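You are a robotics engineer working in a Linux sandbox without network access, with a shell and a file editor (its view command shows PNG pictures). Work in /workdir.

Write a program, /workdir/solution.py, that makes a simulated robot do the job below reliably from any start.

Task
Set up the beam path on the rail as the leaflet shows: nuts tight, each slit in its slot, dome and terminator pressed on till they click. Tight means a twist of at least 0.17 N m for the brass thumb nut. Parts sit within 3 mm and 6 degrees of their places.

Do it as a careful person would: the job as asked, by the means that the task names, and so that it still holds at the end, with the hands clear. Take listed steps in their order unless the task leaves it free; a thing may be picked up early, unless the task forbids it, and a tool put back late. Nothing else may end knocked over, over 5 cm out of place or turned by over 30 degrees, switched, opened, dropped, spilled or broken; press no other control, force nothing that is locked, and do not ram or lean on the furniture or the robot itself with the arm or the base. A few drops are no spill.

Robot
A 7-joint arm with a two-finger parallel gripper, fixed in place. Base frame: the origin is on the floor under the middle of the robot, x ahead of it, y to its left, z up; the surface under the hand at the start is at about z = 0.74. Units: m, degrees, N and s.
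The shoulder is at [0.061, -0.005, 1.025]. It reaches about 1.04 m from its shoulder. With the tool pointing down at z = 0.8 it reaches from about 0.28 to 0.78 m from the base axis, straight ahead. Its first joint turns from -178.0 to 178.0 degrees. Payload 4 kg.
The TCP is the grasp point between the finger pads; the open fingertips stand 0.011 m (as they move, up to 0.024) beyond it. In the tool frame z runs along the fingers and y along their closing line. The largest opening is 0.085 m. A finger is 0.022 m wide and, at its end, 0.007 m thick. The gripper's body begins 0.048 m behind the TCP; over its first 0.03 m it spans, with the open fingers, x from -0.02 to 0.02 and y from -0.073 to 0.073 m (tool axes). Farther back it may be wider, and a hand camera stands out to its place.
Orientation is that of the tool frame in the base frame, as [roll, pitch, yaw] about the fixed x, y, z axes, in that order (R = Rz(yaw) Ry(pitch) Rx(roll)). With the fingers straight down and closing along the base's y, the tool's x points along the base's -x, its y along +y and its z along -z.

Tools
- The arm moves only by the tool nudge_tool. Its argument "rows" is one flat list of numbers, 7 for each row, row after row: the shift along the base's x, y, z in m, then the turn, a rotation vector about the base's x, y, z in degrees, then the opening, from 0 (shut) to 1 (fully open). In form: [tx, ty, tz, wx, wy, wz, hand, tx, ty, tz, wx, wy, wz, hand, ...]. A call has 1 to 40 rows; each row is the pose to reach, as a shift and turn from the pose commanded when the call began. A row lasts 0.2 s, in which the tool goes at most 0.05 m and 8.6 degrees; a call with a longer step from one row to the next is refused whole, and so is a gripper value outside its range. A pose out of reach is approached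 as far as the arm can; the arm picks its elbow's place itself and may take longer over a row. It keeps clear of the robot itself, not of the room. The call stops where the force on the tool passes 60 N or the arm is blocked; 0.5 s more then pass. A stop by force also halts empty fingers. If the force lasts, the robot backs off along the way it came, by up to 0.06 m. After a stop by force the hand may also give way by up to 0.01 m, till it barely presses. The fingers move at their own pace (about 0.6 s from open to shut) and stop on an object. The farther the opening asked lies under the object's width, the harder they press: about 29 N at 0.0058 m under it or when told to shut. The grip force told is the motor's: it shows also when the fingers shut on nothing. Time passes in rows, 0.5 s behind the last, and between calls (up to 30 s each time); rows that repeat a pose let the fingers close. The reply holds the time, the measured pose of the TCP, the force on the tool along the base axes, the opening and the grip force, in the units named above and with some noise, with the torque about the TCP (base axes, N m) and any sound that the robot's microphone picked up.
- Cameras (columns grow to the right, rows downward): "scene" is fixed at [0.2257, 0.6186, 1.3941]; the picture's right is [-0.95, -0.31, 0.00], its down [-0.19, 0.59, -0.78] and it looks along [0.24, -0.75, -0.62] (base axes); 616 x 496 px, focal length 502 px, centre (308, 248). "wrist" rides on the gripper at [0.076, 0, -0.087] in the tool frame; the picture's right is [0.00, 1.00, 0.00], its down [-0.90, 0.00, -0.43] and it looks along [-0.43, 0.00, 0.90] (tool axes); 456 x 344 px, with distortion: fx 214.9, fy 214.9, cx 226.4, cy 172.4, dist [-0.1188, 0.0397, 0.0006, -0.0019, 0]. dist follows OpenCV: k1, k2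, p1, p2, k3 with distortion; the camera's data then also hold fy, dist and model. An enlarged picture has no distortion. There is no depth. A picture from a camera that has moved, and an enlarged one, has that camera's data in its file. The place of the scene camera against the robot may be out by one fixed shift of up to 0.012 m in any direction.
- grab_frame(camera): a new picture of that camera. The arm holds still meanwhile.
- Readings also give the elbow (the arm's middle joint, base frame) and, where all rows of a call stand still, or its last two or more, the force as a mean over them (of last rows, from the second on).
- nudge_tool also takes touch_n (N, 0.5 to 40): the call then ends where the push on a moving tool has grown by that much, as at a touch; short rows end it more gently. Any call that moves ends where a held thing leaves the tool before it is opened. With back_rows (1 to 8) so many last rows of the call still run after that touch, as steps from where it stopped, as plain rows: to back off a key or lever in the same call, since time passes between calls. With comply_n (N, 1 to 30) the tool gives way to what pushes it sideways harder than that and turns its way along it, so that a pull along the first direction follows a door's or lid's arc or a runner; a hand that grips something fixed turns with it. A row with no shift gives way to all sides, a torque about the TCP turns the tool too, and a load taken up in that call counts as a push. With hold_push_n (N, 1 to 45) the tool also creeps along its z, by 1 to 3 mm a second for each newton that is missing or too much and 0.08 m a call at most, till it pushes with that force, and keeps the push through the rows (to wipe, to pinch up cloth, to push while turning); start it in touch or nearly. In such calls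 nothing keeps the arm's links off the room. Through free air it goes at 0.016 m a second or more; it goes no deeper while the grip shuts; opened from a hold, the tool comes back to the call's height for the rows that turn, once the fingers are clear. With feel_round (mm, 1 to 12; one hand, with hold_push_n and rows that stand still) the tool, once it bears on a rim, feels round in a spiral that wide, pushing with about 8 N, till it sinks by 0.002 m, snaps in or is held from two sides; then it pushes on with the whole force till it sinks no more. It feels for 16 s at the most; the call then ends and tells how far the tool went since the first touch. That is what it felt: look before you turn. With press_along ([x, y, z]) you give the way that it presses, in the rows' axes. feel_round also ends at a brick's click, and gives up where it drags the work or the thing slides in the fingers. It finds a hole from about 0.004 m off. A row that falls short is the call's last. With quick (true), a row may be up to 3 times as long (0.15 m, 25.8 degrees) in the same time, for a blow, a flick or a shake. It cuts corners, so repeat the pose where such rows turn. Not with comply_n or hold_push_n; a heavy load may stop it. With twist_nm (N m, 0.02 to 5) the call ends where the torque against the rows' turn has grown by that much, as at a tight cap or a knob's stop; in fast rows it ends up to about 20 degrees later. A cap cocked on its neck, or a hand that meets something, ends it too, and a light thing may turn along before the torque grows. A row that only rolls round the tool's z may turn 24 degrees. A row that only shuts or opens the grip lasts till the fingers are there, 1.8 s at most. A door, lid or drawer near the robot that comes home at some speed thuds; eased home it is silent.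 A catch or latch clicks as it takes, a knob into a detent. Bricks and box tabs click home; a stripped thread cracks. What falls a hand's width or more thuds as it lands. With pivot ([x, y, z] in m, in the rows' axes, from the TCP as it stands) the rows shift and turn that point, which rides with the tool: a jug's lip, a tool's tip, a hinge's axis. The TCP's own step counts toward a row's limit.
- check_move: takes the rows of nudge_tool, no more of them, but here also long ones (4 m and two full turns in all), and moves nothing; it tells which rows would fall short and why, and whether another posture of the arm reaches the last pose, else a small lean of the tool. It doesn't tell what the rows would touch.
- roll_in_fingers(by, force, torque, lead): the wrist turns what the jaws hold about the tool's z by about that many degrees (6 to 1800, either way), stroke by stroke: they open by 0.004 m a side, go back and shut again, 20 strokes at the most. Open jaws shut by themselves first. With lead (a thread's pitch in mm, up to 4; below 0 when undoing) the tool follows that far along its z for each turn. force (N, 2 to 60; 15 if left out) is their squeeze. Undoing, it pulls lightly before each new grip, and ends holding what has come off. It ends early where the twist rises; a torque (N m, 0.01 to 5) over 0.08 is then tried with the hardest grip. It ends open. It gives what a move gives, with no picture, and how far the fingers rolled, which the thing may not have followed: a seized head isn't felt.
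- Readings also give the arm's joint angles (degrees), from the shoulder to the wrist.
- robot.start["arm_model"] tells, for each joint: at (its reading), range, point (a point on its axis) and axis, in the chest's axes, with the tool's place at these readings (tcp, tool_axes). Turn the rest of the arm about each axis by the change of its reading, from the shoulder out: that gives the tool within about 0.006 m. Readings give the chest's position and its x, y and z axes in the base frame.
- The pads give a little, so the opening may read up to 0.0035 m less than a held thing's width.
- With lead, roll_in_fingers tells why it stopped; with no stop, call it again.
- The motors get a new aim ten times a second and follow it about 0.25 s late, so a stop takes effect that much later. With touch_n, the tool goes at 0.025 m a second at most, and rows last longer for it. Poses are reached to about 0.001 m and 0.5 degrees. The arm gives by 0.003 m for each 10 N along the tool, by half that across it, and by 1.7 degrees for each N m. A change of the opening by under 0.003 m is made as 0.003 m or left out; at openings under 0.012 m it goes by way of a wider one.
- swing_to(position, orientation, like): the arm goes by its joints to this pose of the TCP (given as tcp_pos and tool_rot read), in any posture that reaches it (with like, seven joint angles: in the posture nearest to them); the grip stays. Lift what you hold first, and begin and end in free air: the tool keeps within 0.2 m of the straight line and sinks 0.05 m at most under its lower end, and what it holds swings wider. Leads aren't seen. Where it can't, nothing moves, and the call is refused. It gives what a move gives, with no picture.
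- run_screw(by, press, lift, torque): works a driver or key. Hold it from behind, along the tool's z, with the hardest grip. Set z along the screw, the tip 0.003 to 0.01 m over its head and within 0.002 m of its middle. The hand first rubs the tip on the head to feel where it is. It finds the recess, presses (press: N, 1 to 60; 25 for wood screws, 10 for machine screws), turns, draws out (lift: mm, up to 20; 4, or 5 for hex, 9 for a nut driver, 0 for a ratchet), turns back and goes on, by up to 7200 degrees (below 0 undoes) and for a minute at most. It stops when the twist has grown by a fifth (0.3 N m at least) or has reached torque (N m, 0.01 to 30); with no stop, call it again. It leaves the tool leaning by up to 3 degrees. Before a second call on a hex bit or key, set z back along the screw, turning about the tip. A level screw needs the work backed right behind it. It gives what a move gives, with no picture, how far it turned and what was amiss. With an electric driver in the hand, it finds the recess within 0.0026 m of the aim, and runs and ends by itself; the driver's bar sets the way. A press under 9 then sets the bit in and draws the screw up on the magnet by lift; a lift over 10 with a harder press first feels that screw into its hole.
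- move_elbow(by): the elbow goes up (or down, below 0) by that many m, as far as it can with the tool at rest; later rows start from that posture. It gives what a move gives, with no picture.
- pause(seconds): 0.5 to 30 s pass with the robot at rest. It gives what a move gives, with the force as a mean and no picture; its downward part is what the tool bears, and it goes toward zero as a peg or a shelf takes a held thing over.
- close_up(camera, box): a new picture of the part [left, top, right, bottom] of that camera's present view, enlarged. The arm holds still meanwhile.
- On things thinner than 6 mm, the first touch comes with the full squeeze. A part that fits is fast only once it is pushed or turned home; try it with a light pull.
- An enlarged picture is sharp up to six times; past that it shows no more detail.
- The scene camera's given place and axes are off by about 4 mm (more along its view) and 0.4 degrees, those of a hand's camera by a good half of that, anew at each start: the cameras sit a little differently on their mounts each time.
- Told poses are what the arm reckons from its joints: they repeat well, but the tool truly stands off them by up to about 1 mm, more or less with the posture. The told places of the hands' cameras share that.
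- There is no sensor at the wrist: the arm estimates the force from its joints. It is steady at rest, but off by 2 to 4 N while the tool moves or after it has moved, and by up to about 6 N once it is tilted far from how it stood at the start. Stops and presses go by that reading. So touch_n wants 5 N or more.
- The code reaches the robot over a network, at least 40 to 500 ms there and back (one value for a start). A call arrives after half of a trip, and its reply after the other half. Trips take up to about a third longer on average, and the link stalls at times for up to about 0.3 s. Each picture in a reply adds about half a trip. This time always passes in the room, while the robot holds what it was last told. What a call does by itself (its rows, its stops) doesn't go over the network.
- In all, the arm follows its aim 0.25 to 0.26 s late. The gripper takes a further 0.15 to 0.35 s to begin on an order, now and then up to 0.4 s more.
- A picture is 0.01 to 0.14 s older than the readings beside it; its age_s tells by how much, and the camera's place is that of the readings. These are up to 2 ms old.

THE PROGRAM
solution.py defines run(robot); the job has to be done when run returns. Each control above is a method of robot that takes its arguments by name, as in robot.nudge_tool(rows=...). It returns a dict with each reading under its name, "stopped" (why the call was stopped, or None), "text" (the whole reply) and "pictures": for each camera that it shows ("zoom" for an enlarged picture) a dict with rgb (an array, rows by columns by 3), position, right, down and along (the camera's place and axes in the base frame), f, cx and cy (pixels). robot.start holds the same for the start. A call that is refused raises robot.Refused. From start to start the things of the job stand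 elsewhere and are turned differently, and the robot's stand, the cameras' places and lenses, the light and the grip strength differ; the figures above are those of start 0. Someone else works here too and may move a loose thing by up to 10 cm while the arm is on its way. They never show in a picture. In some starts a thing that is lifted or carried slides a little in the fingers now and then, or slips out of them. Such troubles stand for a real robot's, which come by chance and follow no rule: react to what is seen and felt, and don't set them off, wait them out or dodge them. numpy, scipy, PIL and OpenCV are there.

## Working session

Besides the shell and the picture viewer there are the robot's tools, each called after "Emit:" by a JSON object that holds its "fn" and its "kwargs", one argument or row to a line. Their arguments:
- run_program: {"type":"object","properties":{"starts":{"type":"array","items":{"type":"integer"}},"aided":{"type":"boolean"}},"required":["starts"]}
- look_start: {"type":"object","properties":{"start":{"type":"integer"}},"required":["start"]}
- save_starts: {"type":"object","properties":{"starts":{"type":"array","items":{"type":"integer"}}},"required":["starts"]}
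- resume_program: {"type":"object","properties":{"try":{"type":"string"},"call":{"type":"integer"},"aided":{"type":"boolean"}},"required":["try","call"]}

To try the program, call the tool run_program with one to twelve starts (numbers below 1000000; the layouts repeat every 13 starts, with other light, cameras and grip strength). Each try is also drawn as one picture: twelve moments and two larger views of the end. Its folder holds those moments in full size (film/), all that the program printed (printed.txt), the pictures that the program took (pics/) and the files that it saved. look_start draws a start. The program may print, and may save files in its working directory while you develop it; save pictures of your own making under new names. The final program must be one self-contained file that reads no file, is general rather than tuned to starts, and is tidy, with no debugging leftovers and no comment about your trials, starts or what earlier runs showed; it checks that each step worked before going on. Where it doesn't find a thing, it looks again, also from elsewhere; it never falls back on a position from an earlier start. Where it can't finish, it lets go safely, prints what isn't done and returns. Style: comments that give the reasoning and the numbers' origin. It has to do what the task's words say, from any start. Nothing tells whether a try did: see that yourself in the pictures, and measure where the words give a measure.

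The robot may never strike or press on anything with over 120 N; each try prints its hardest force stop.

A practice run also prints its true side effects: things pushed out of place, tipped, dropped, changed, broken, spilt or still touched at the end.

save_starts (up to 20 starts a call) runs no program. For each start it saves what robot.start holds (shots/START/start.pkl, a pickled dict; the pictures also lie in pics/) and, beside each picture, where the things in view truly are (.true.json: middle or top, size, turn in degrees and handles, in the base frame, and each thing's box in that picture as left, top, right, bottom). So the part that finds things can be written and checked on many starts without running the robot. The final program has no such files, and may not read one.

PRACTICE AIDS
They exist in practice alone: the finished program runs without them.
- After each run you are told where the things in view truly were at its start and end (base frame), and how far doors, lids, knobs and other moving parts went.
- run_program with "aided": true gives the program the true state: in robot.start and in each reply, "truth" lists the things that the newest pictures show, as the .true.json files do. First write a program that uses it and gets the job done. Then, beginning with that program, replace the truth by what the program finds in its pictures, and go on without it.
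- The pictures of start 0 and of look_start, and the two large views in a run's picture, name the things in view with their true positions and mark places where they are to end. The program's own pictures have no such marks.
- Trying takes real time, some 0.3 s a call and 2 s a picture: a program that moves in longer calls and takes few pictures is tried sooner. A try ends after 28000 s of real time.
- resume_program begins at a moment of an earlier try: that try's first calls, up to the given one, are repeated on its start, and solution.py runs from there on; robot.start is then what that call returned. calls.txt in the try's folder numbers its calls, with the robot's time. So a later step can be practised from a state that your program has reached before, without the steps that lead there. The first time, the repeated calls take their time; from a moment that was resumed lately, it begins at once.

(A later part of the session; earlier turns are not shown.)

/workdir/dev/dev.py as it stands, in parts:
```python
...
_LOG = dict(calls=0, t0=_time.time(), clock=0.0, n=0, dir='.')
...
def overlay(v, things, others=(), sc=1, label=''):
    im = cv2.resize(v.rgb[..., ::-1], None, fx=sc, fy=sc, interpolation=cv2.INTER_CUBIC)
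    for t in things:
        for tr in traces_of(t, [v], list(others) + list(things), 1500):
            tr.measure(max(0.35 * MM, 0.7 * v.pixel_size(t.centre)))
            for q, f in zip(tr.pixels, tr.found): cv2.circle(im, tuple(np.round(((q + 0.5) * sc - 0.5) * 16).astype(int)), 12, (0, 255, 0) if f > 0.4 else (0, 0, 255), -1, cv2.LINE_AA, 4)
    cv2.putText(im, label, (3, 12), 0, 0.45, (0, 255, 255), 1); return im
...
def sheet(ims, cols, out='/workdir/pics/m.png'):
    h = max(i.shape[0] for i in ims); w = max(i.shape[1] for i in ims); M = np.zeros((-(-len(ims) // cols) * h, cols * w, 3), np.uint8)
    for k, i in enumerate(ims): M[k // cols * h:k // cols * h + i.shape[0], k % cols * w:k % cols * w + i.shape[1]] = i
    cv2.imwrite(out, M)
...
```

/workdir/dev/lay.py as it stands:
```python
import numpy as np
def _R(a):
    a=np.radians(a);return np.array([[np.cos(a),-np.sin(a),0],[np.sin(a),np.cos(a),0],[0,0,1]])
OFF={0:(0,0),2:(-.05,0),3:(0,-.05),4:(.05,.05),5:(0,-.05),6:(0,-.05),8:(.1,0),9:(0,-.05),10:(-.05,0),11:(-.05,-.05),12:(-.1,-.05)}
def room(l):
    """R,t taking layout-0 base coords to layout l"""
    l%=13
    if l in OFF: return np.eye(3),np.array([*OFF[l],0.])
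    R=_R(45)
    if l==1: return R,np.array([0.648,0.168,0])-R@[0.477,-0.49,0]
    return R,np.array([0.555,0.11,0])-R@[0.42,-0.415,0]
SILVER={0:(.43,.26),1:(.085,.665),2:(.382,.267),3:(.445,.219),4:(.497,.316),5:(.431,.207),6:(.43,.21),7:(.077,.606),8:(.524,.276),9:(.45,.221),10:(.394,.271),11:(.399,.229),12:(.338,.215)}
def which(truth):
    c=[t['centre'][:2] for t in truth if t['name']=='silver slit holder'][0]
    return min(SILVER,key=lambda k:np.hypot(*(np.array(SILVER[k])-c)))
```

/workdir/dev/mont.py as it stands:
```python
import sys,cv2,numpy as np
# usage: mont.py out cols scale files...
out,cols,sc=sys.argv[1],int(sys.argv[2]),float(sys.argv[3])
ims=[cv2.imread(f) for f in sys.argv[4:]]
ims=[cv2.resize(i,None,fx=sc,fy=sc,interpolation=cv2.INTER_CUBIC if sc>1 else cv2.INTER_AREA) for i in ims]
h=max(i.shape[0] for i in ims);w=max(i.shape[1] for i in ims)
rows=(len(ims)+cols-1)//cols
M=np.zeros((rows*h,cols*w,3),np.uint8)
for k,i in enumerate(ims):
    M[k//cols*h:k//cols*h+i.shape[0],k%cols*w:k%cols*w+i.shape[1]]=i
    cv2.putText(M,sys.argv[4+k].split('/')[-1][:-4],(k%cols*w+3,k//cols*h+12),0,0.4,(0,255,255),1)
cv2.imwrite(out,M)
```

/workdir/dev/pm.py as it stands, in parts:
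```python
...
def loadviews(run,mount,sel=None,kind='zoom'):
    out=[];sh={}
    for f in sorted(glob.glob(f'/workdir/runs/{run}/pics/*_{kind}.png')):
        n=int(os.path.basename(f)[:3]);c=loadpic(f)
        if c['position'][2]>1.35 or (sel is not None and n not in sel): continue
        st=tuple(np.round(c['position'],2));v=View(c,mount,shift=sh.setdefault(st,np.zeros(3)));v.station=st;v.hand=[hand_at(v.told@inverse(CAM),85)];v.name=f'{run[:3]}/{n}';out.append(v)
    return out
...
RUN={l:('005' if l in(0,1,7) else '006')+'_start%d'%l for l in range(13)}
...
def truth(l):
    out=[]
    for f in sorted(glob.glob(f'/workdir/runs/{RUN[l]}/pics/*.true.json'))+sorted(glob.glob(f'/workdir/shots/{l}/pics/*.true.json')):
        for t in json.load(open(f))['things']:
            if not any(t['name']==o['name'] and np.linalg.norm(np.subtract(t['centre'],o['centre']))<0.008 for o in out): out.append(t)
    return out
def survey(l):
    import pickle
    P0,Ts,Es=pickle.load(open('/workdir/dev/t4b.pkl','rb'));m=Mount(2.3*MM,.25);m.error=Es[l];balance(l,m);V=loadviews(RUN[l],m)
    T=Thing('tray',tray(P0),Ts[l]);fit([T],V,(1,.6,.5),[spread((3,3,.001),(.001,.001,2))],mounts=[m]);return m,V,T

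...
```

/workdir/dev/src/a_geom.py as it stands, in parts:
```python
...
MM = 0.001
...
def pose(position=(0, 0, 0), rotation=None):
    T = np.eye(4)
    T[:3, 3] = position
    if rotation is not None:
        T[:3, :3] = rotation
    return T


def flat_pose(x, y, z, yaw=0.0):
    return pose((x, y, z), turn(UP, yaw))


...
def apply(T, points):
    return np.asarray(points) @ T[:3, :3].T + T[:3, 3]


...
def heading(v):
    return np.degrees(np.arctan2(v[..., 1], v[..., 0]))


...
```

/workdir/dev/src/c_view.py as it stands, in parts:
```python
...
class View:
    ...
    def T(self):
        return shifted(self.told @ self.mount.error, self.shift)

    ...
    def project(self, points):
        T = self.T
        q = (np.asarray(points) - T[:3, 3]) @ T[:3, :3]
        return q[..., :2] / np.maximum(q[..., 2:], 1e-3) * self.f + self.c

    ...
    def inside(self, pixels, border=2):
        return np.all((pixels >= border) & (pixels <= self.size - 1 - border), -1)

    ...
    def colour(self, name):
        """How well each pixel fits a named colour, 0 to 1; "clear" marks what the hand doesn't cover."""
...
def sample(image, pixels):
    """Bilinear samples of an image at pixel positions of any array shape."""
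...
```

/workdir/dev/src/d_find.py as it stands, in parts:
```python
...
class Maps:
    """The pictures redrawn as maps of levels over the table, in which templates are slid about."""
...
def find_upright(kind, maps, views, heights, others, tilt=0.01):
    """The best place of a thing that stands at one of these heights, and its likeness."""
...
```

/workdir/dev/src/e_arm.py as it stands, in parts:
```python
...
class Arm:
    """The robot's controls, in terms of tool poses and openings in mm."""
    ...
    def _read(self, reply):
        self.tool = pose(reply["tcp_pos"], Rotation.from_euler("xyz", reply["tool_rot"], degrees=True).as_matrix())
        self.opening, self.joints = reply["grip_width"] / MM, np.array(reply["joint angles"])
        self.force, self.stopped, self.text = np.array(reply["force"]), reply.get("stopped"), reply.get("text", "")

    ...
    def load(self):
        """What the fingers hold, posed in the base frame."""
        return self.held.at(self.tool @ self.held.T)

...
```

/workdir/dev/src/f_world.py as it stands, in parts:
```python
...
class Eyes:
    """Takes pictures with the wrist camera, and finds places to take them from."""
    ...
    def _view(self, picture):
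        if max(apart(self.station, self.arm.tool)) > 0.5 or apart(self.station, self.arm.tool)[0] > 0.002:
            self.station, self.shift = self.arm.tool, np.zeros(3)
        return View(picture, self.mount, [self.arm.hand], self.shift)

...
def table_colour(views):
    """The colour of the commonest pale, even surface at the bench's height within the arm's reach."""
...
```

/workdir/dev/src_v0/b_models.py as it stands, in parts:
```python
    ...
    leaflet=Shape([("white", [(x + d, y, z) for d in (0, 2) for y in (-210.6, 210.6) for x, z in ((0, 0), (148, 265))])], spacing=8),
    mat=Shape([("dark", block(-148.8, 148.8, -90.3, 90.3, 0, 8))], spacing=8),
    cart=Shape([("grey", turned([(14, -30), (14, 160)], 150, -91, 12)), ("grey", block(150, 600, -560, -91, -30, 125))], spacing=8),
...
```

Emit:
{"fn": "run_program", "kwargs": {
  "starts": [13,14,15,18]
}}

```text
start 13: the program ran to its end; ended at 26 s after 11 calls; force stops 0; side effects: none; picture: runs/009_start13/film.png
truly, at the start (base frame, m): alignment rail middle [0.577, -0.126, 0.788], turned -94.0 degrees; silver slit holder middle [0.43, 0.26, 0.772], turned -90.0 degrees; sample stage middle [0.439, 0.157, 0.762], turned -90.0 degrees; teal slit holder middle [0.58, 0.26, 0.772], turned -90.0 degrees; strip detector middle [0.58, 0.156, 0.783], turned -90.0 degrees; brass scatter screen middle [0.523, 0.208, 0.774], turned -90.0 degrees; orange foil cassette middle [0.573, -0.379, 0.763], turned 19.0 degrees; red divergence slit middle [0.59, -0.487, 0.755], turned -125.0 degrees; yellow beam mask middle [0.502, -0.559, 0.771], turned -111.0 degrees; blue guard slit middle [0.651, -0.422, 0.763], turned -134.0 degrees; green receiving slit middle [0.549, -0.564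, 0.771], turned -172.0 degrees; white beta filter middle [0.609, -0.435, 0.763], turned 134.0 degrees; purple attenuator middle [0.477, -0.49, 0.774], turned -90.0 degrees; orange foil cassette middle [0.477, -0.45, 0.774], turned -90.0 degrees; pink powder mount middle [0.441, -0.355, 0.751], turned -71.0 degrees; brass thumb nut middle [0.331, -0.424, 0.749], turned -72.0 degrees
truly, at the end (base frame, m): alignment rail middle [0.577, -0.126, 0.788], turned -94.0 degrees; silver slit holder middle [0.43, 0.26, 0.772], turned -90.0 degrees; sample stage middle [0.439, 0.157, 0.762], turned -90.0 degrees; teal slit holder middle [0.58, 0.26, 0.772], turned -90.0 degrees; strip detector middle [0.58, 0.156, 0.783], turned -90.0 degrees; brass scatter screen middle [0.523, 0.208, 0.774], turned -90.0 degrees; orange foil cassette middle [0.573, -0.379, 0.763], turned 19.0 degrees; red divergence slit middle [0.59, -0.487, 0.755], turned -125.0 degrees; yellow beam mask middle [0.502, -0.559, 0.771], turned -111.0 degrees; blue guard slit middle [0.651, -0.422, 0.763], turned -134.0 degrees; green receiving slit middle [0.549, -0.564, 0.771], turned -172.0 degrees; white beta filter middle [0.609, -0.435, 0.763], turned 134.0 degrees; purple attenuator middle [0.477, -0.49, 0.774], turned -90.0 degrees; orange foil cassette middle [0.477, -0.45, 0.774], turned -90.0 degrees; pink powder mount middle [0.441, -0.355, 0.751], turned -71.0 degrees; brass thumb nut middle [0.331, -0.424, 0.749], turned -72.0 degrees

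start 14: the program ran to its end; ended at 30 s after 11 calls; force stops 0; side effects: none; picture: runs/009_start14/film.png
truly, at the start (base frame, m): alignment rail middle [0.457, 0.513, 0.788], turned -41.0 degrees; silver slit holder middle [0.085, 0.665, 0.772], turned -45.0 degrees; sample stage middle [0.164, 0.598, 0.762], turned -45.0 degrees; teal slit holder middle [0.187, 0.811, 0.772], turned -143.0 degrees; strip detector middle [0.264, 0.697, 0.783], turned -45.0 degrees; brass scatter screen middle [0.187, 0.694, 0.774], turned -45.0 degrees; orange foil cassette middle [0.675, 0.306, 0.748], turned 107.0 degrees; red divergence slit middle [0.743, 0.264, 0.763], turned -10.0 degrees; yellow beam mask middle [0.655, 0.117, 0.771], turned -157.0 degrees; blue guard slit middle [0.564, 0.245, 0.771], turned -154.0 degrees; green receiving slit middle [0.748, 0.113, 0.744], turned 70.0 degrees; white beta filter middle [0.702, 0.231, 0.76], turned 45.0 degrees; purple attenuator middle [0.648, 0.168, 0.774], turned -45.0 degrees; orange foil cassette middle [0.707, 0.299, 0.763], turned -42.0 degrees; pink powder mount middle [0.486, 0.253, 0.747], turned -72.0 degrees; brass thumb nut middle [0.481, 0.182, 0.749], turned 78.0 degrees
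truly, at the end (base frame, m): alignment rail middle [0.457, 0.513, 0.788], turned -41.0 degrees; silver slit holder middle [0.085, 0.665, 0.772], turned -45.0 degrees; sample stage middle [0.164, 0.598, 0.762], turned -45.0 degrees; teal slit holder middle [0.187, 0.811, 0.772], turned -143.0 degrees; strip detector middle [0.264, 0.697, 0.783], turned -45.0 degrees; brass scatter screen middle [0.187, 0.694, 0.774], turned -45.0 degrees; orange foil cassette middle [0.675, 0.306, 0.748], turned 107.0 degrees; red divergence slit middle [0.743, 0.264, 0.763], turned -10.0 degrees; yellow beam mask middle [0.655, 0.117, 0.771], turned -157.0 degrees; blue guard slit middle [0.564, 0.245, 0.771], turned -154.0 degrees; green receiving slit middle [0.748, 0.113, 0.744], turned 70.0 degrees; white beta filter middle [0.702, 0.231, 0.76], turned 45.0 degrees; purple attenuator middle [0.648, 0.168, 0.774], turned -45.0 degrees; orange foil cassette middle [0.707, 0.299, 0.763], turned -42.0 degrees; pink powder mount middle [0.486, 0.253, 0.747], turned -72.0 degrees; brass thumb nut middle [0.481, 0.182, 0.749], turned 78.0 degrees

start 15: the program ran to its end; ended at 25 s after 11 calls; force stops 0; side effects: none; picture: runs/009_start15/film.png
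truly, at the start (base frame, m): alignment rail middle [0.504, -0.11, 0.788], turned -92.0 degrees; silver slit holder middle [0.382, 0.267, 0.772], turned -86.0 degrees; sample stage middle [0.399, 0.165, 0.762], turned -86.0 degrees; teal slit holder middle [0.532, 0.279, 0.772], turned -86.0 degrees; strip detector middle [0.539, 0.175, 0.783], turned -86.0 degrees; brass scatter screen middle [0.479, 0.222, 0.774], turned -86.0 degrees; orange foil cassette middle [0.603, -0.416, 0.763], turned -80.0 degrees; red divergence slit middle [0.562, -0.469, 0.763], turned 86.0 degrees; yellow beam mask middle [0.283, -0.357, 0.763], turned 117.0 degrees; blue guard slit middle [0.504, -0.374, 0.771], turned 35.0 degrees; green receiving slit middle [0.383, -0.565, 0.771], turned -66.0 degrees; white beta filter middle [0.549, -0.496, 0.763], turned 78.0 degrees; purple attenuator middle [0.538, -0.432, 0.763], turned 161.0 degrees; orange foil cassette middle [0.427, -0.45, 0.774], turned -90.0 degrees; pink powder mount middle [0.376, -0.387, 0.755], turned 165.0 degrees; brass thumb nut middle [0.293, -0.394, 0.755], turned -85.0 degrees
truly, at the end (base frame, m): alignment rail middle [0.504, -0.11, 0.788], turned -92.0 degrees; silver slit holder middle [0.382, 0.267, 0.772], turned -86.0 degrees; sample stage middle [0.399, 0.165, 0.762], turned -86.0 degrees; teal slit holder middle [0.532, 0.279, 0.772], turned -86.0 degrees; strip detector middle [0.539, 0.175, 0.783], turned -86.0 degrees; brass scatter screen middle [0.479, 0.222, 0.774], turned -86.0 degrees; orange foil cassette middle [0.603, -0.416, 0.763], turned -80.0 degrees; red divergence slit middle [0.562, -0.469, 0.763], turned 86.0 degrees; yellow beam mask middle [0.283, -0.357, 0.763],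 turned 117.0 degrees; blue guard slit middle [0.504, -0.374, 0.771], turned 35.0 degrees; green receiving slit middle [0.383, -0.565, 0.771], turned -66.0 degrees; white beta filter middle [0.549, -0.496, 0.763], turned 78.0 degrees; purple attenuator middle [0.538, -0.432, 0.763], turned 161.0 degrees; orange foil cassette middle [0.427, -0.45, 0.774], turned -90.0 degrees; pink powder mount middle [0.376, -0.387, 0.755], turned 165.0 degrees; brass thumb nut middle [0.293, -0.394, 0.755], turned -85.0 degrees

start 18: the program ran to its end; ended at 24 s after 11 calls; force stops 0; side effects: none; picture: runs/009_start18/film.png
truly, at the start (base frame, m): alignment rail middle [0.533, -0.197, 0.788], turned 146.0 degrees; silver slit holder middle [0.431, 0.207, 0.772], turned -88.0 degrees; sample stage middle [0.475, 0.063, 0.761], turned 168.0 degrees; teal slit holder middle [0.581, 0.213, 0.772], turned -88.0 degrees; strip detector middle [0.585, 0.109, 0.783], turned -88.0 degrees; brass scatter screen middle [0.526, 0.159, 0.774], turned -88.0 degrees; orange foil cassette middle [0.527, -0.425, 0.771], turned 72.0 degrees; red divergence slit middle [0.586, -0.463, 0.763], turned -18.0 degrees; yellow beam mask middle [0.487, -0.632, 0.763], turned -67.0 degrees; blue guard slit middle [0.483, -0.423, 0.771], turned 117.0 degrees; green receiving slit middle [0.477, -0.58, 0.774], turned -90.0 degrees; white beta filter middle [0.622, -0.528, 0.763], turned -106.0 degrees; purple attenuator middle [0.477, -0.54, 0.774], turned -90.0 degrees; orange foil cassette middle [0.477, -0.5, 0.774], turned -90.0 degrees; pink powder mount middle [0.42, -0.465, 0.755], turned -90.0 degrees; brass thumb nut middle [0.424, -0.629, 0.749], turned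 -141.0 degrees
truly, at the end (base frame, m): alignment rail middle [0.533, -0.197, 0.788], turned 146.0 degrees; silver slit holder middle [0.431, 0.207, 0.772], turned -88.0 degrees; sample stage middle [0.475, 0.063, 0.761], turned 168.0 degrees; teal slit holder middle [0.581, 0.213, 0.772], turned -88.0 degrees; strip detector middle [0.585, 0.109, 0.783], turned -88.0 degrees; brass scatter screen middle [0.526, 0.159, 0.774], turned -88.0 degrees; orange foil cassette middle [0.527, -0.425, 0.771], turned 72.0 degrees; red divergence slit middle [0.586, -0.463, 0.763], turned -18.0 degrees; yellow beam mask middle [0.487, -0.632, 0.763], turned -67.0 degrees; blue guard slit middle [0.483, -0.423, 0.771], turned 117.0 degrees; green receiving slit middle [0.477, -0.58, 0.774], turned -90.0 degrees; white beta filter middle [0.622, -0.528, 0.763], turned -106.0 degrees; purple attenuator middle [0.477, -0.54, 0.774], turned -90.0 degrees; orange foil cassette middle [0.477, -0.5, 0.774], turned -90.0 degrees; pink powder mount middle [0.42, -0.465, 0.755], turned -90.0 degrees; brass thumb nut middle [0.424, -0.629, 0.749], turned -141.0 degrees
```

```bash
cd /workdir; ls runs/009_start13; cat runs/009_start13/log.txt; head -c 1500 runs/009_start13/calls.log; python3 dev/mont.py pics/m.png 5 0.8 $(for s in 13 14 15 18; do ls runs/009_start$s/pics/*wrist.png | tail -5; done)
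```

```text
calls.log
calls.pkl
calls.txt
film
film.png
log.txt
pics
printed.txt
solution.py
[0 0s] can read True /workdir/runs/009_start13 2
[2 6s] 60 [58.1 -7.4 -1.1 92.2 -0.9 59.3  1.2] [60.    -7.504 -0.    92.357 -0.    59.147 -0.   ] (np.float64(0.0005026123291233061), np.float64(0.36778675929793697))
[4 8s] 30 [43.4 -7.9 11.1 92.5  3.4 59.4 -3.1] [30.    -7.504 -0.    92.357 -0.    59.147 -0.   ] (np.float64(0.00047057569860140745), np.float64(0.4123105131374988))
[6 10s] 0 [31.6 -9.4 25.3 93.3  8.5 59.3 -7.3] [ 0.    -7.504 -0.    92.357 -0.    59.147 -0.   ] (np.float64(0.0008124038404635503), np.float64(0.22360677504498538))
[8 13s] -30 [ 19.  -11.4  38.4  93.1  13.8  60.7 -11.5] [-30.     -7.504  -0.     92.357   0.     59.147  -0.   ] (np.float64(0.00035050632889527673), np.float64(0.44721341396460346))
[10 15s] -60 [  5.9 -15.4  47.7  93.5  23.1  62.7 -20. ] [-60.     -7.504  -0.     92.357  -0.     59.147  -0.   ] (np.float64(0.0008910849290696556), np.float64(0.0999999999999948))
[11 16s] [163. 159. 141.]
1 nudge_tool {'rows': 7} | clock: 2.1 ; tcp_pos: [0.5028, 0.0384, 1.1504] ; tool_rot: [180.0, 0.0, -179.9] ; force: [-1.1, 1.5, -0.2] ; moment: [-0.13, -0.34, -0.07] ; grip_width: 0.0851 ; grasp_force: 0.0 ; joint angles: [-29.5, 29.8, -66.2, 63.8, 27.7, 101.7, 152.6] ; elbow: [0.233, -0.1081, 1.393] ; joints allow a turn about the tool's z of: [350.0, -40.0] ; chest position: [-0.0, 0.0002, 1.0249] ; chest axes: [[1.0, 0.0, 0.0], [0.0, 1.0, 0.0], [0.0, 0.0, 1.0]]
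2 swing_to {'position': [0.28, 0.381, 1.22], 'like': [60.0, -7.504, -0.0, 92.357, -0.0, 59.147, -0.0], 'orientation': [-180.0, -36.0, 60.0]} | clock: 10.7 ; tcp_pos: [0.28, 0.381, 1.2205] ; tool_rot: [-179.9, -36.0, 60.3] ; force: [-3.5, -1.3, 0.8] ; moment: [0.1, -0.53, -0.24] ; grip_width: 0.0851 ; grasp_force: 0.0 ; joint angles: [58.1, -7.4, -1.1, 92.2, -0.9, 59.3, 1.2] ; elbow: [0.0358, -0.049, 1.4419] ; chest position: [-0.0, 0.0002, 1.0249] ; chest axes: [[1.0, 0.0, 0.0], [0.0, 1.0, 0.0], [0.0, 0.0, 1.0]]
3 grab_frame {'camera': 'wrist'} | 
4 nudge_tool {'rows': 13} | clock: 14.5 ; tcp_pos: [0.4415, 0.2199, 1.2201] ; tool_rot: [-180.0, -35.9, 29.6] ; force: [-2.2, 0.1, -0.9] ; moment: [-0.06, -0.15, -0.02] ; grip_width: 0.0851 ; grasp_force: 0.0 ; joint angles: [43.4, -7.9, 11.1, 92.5, 3.4, 59.4, -3.1] ; elbow: [0.0232, -0.0431, 1.4421] ; joints allow a turn about the tool's z of: [180.0, -230.0] ; chest position: [-0.0, 0.0002, 1.0249] ; chest axes: [[1.0, 0.0, 0.0], [0.0, 1.0, 0.0], [0.0, 0.0, 1.0]]
5 grab_
```

View /workdir/pics/m.png

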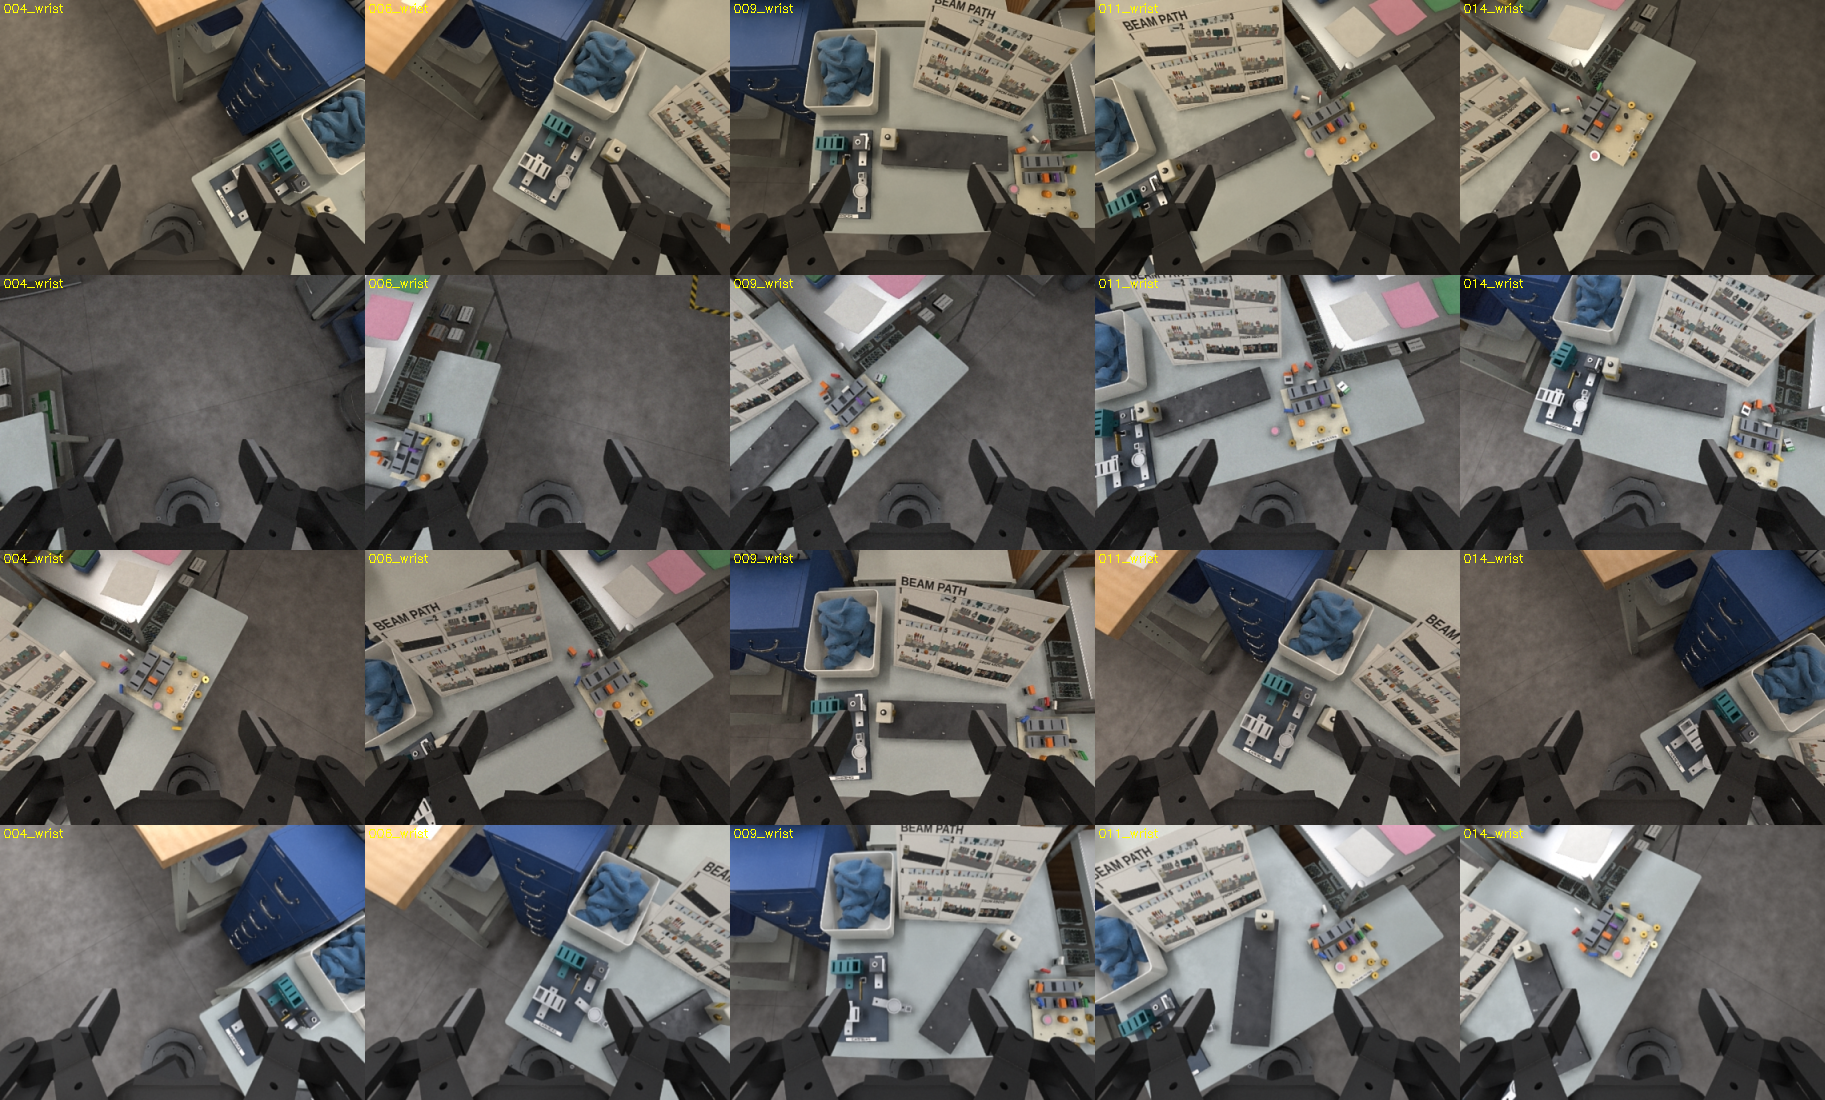

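```bash
cd /workdir && cat > dev/off.py <<'E'
# offline helpers: exec the sources and dev hooks
import sys,glob,json,os,pickle,time
for _f in sorted(glob.glob('/workdir/dev/src/*.py'))+['/workdir/dev/dev.py']: exec(compile(open(_f).read(),_f,'exec'))
os.makedirs('/tmp/off',exist_ok=True);_LOG['dir']='/tmp/off'
def calls(run):
    out=[];f=open(glob.glob(f'/workdir/runs/{run}*')[0]+'/calls.pkl','rb')
    while True:
        try: out.append(pickle.load(f))
        except EOFError: return out
class Replay:
    class Refused(Exception): pass
    class End(BaseException): pass
    def __init__(s,run,at=0):
        s.c=calls(run);s.start=s.c[0][2];s.k=at
    def __getattr__(s,name):
        def call(**a):
            s.k+=1
            if s.k>=len(s.c): raise s.End('end of record')
            n,b,r=s.c[s.k]
            if n!=name: raise s.End(f'call {s.k}: recorded {n}, asked {name}')
            if isinstance(r,str): raise s.Refused(r)
            _LOG['calls']+=1
            return r
        return call
def views_of(run,mount=None,kinds=('grab_frame','close_up')):
    rb=Replay(run);arm=Arm(rb);eyes=Eyes(arm);V=[]
    if mount: eyes.mount=mount
    for k,(n,a,r) in enumerate(rb.c[1:],1):
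        if isinstance(r,str): continue
        if 'tcp_pos' in r: arm._read(r)
        if n in kinds:
            v=eyes._view(list(r['pictures'].values())[0]);v.k=k;v.tool=arm.tool;V.append(v)
    return V,eyes
E
cat > dev/t20.py <<'E'
from off import *
ims=[]
for run in sys.argv[1:]:
    V,eyes=views_of(run);eyes.mount.table_colour=table_colour(V);t0=time.time()
    M=Maps(V,(-.3,-.95),(1.1,1.0),6*MM);th=[];s=''
    for k,z in (('rail',.7595),('tray',.74),('mat',.74),('leaflet',.74)):
        t,sc=find_upright(k,M,V,[z],th);th.append(t);s+=' %s %.2f %s %.0f'%(k,sc,t.T[:2,3],heading(t.T[:3,0]))
    print(run,eyes.mount.table_colour,'%.0fs'%(time.time()-t0),s)
    b=sorted(V,key=lambda v:np.linalg.norm(v.project(th[0].centre)-v.size/2))
    ims+=[overlay(b[0],th),overlay(b[1],th)]
sheet(ims,4)
E
sed -i 's/mat=Shape(\[("dark"/mat=Shape([("navy"/' dev/src/b_models.py
cd dev && export OMP_NUM_THREADS=1 OPENBLAS_NUM_THREADS=1 && python3 t20.py 009_start13 009_start14 009_start15 009_start18
```

```text
009_start13 [163. 159. 141.] 6s  rail 0.45 [ 0.594 -0.124] -93 tray 0.57 [ 0.45  -0.467] 0 mat 0.32 [0.853 0.21 ] 0 leaflet 0.39 [ 0.748 -0.208] -18
009_start14 [168. 174. 175.] 6s  rail 0.39 [0.471 0.525] -41 tray 0.52 [0.617 0.162] 45 mat 0.33 [0.13 0.65] 45 leaflet 0.50 [0.627 0.544] 33
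009_start15 [161. 160. 150.] 6s  rail 0.48 [ 0.524 -0.113] -92 tray 0.53 [ 0.402 -0.473] 0 mat 0.37 [0.459 0.232] 4 leaflet 0.32 [ 0.664 -0.143] -11
009_start18 [172. 180. 181.] 5s  rail 0.40 [ 0.524 -0.21 ] 146 tray 0.48 [ 0.453 -0.52 ] 0 mat 0.49 [0.504 0.17 ] 2 leaflet 0.39 [ 0.78 -0.16] -2
```

View /workdir/pics/m.png

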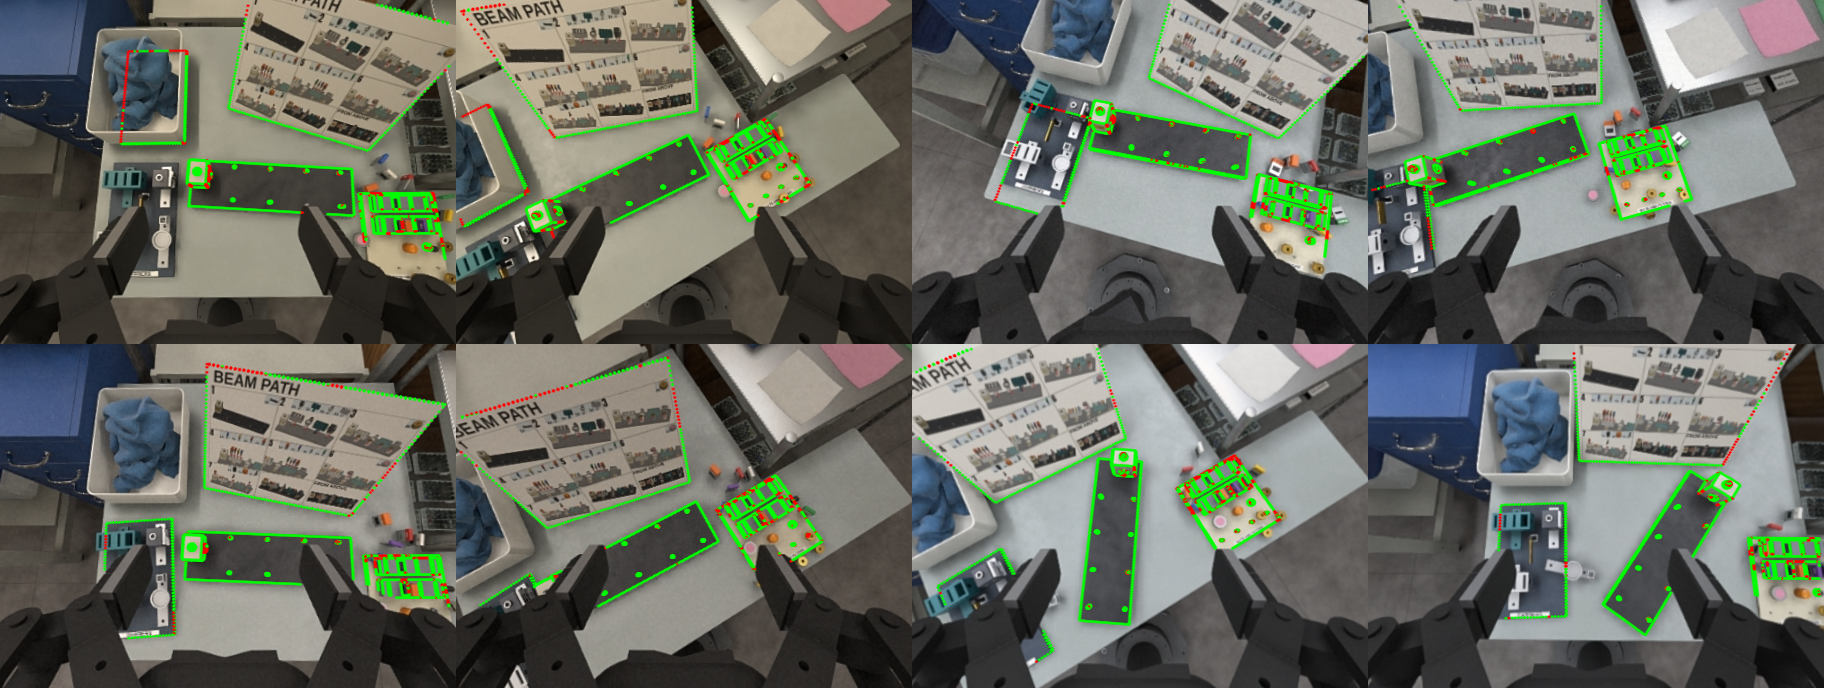

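```bash
cd /workdir/dev && export OMP_NUM_THREADS=1 OPENBLAS_NUM_THREADS=1 && cat > t21.py <<'E'
from pm import *
ims=[]
for l in range(13):
    m,V,T=survey(l);W=loadviews(RUN[l],m,kind='wrist')[-2:]
    tr={t['name']:t for t in truth(l)};s=tr['silver slit holder'];F=flat_pose(*s['centre'][:2],.748,s['yaw']+90)@pose((.07,-.04,0))
    out=''
    for v in W[-1:]:
        v.colour('dark');hsv=v._colours['hsv']
        for nm,g in (('mat',apply(F,[[x,y,0] for x in np.arange(-.13,-.09,.004) for y in np.arange(-.04,-.015,.004)])),('cloth',apply(T.T,[[x,y,.07] for x in np.arange(.32,.38,.01) for y in np.arange(.66,.74,.01)]))):
            p=v.project(g);ok=v.inside(p,3)
            if ok.any(): out+=' %s %s'%(nm,np.round(np.median(sample(hsv,p[ok]),0),2))
        xs=np.arange(-.17,.17,.001);ys=np.arange(-.11,.11,.001);g=apply(F,np.stack(np.meshgrid(xs,ys)+(np.zeros((len(ys),len(xs))),),-1) if isinstance(np.meshgrid(xs,ys),tuple) else np.stack(np.meshgrid(xs,ys)+[np.zeros((len(ys),len(xs)))],-1))
        ims.append(sample(v.rgb,v.project(g))[::-1,:,::-1])
    print(l,out)
sheet(ims,5)
E
python3 t21.py
```

```text
0  mat [2.1272e+02 2.0000e-01 3.3000e-01] cloth [209.84   0.46   0.38]
1  mat [2.1255e+02 2.0000e-01 2.8000e-01] cloth [209.53   0.47   0.33]
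2  mat [2.129e+02 2.100e-01 3.300e-01] cloth [209.93   0.48   0.38]
3  mat [2.1281e+02 1.9000e-01 3.2000e-01] cloth [209.92   0.47   0.36]
4  mat [2.1156e+02 2.1000e-01 3.1000e-01] cloth [209.3    0.48   0.34]
5  mat [2.1308e+02 2.0000e-01 3.5000e-01] cloth [210.09   0.48   0.37]
6  mat [2.1326e+02 2.0000e-01 3.2000e-01] cloth [210.32   0.48   0.36]
7  mat [212.89   0.22   0.32] cloth [209.96   0.47   0.35]
8  mat [2.1105e+02 2.0000e-01 3.4000e-01] cloth [209.54   0.47   0.36]
9  mat [2.1493e+02 1.9000e-01 3.7000e-01] cloth [210.19   0.46   0.34]
10  mat [2.123e+02 2.000e-01 3.300e-01] cloth [209.89   0.48   0.35]
11  mat [2.1403e+02 1.9000e-01 3.2000e-01] cloth [210.4    0.46   0.35]
12  mat [2.1194e+02 2.1000e-01 3.4000e-01] cloth [209.79   0.47   0.4 ]
```

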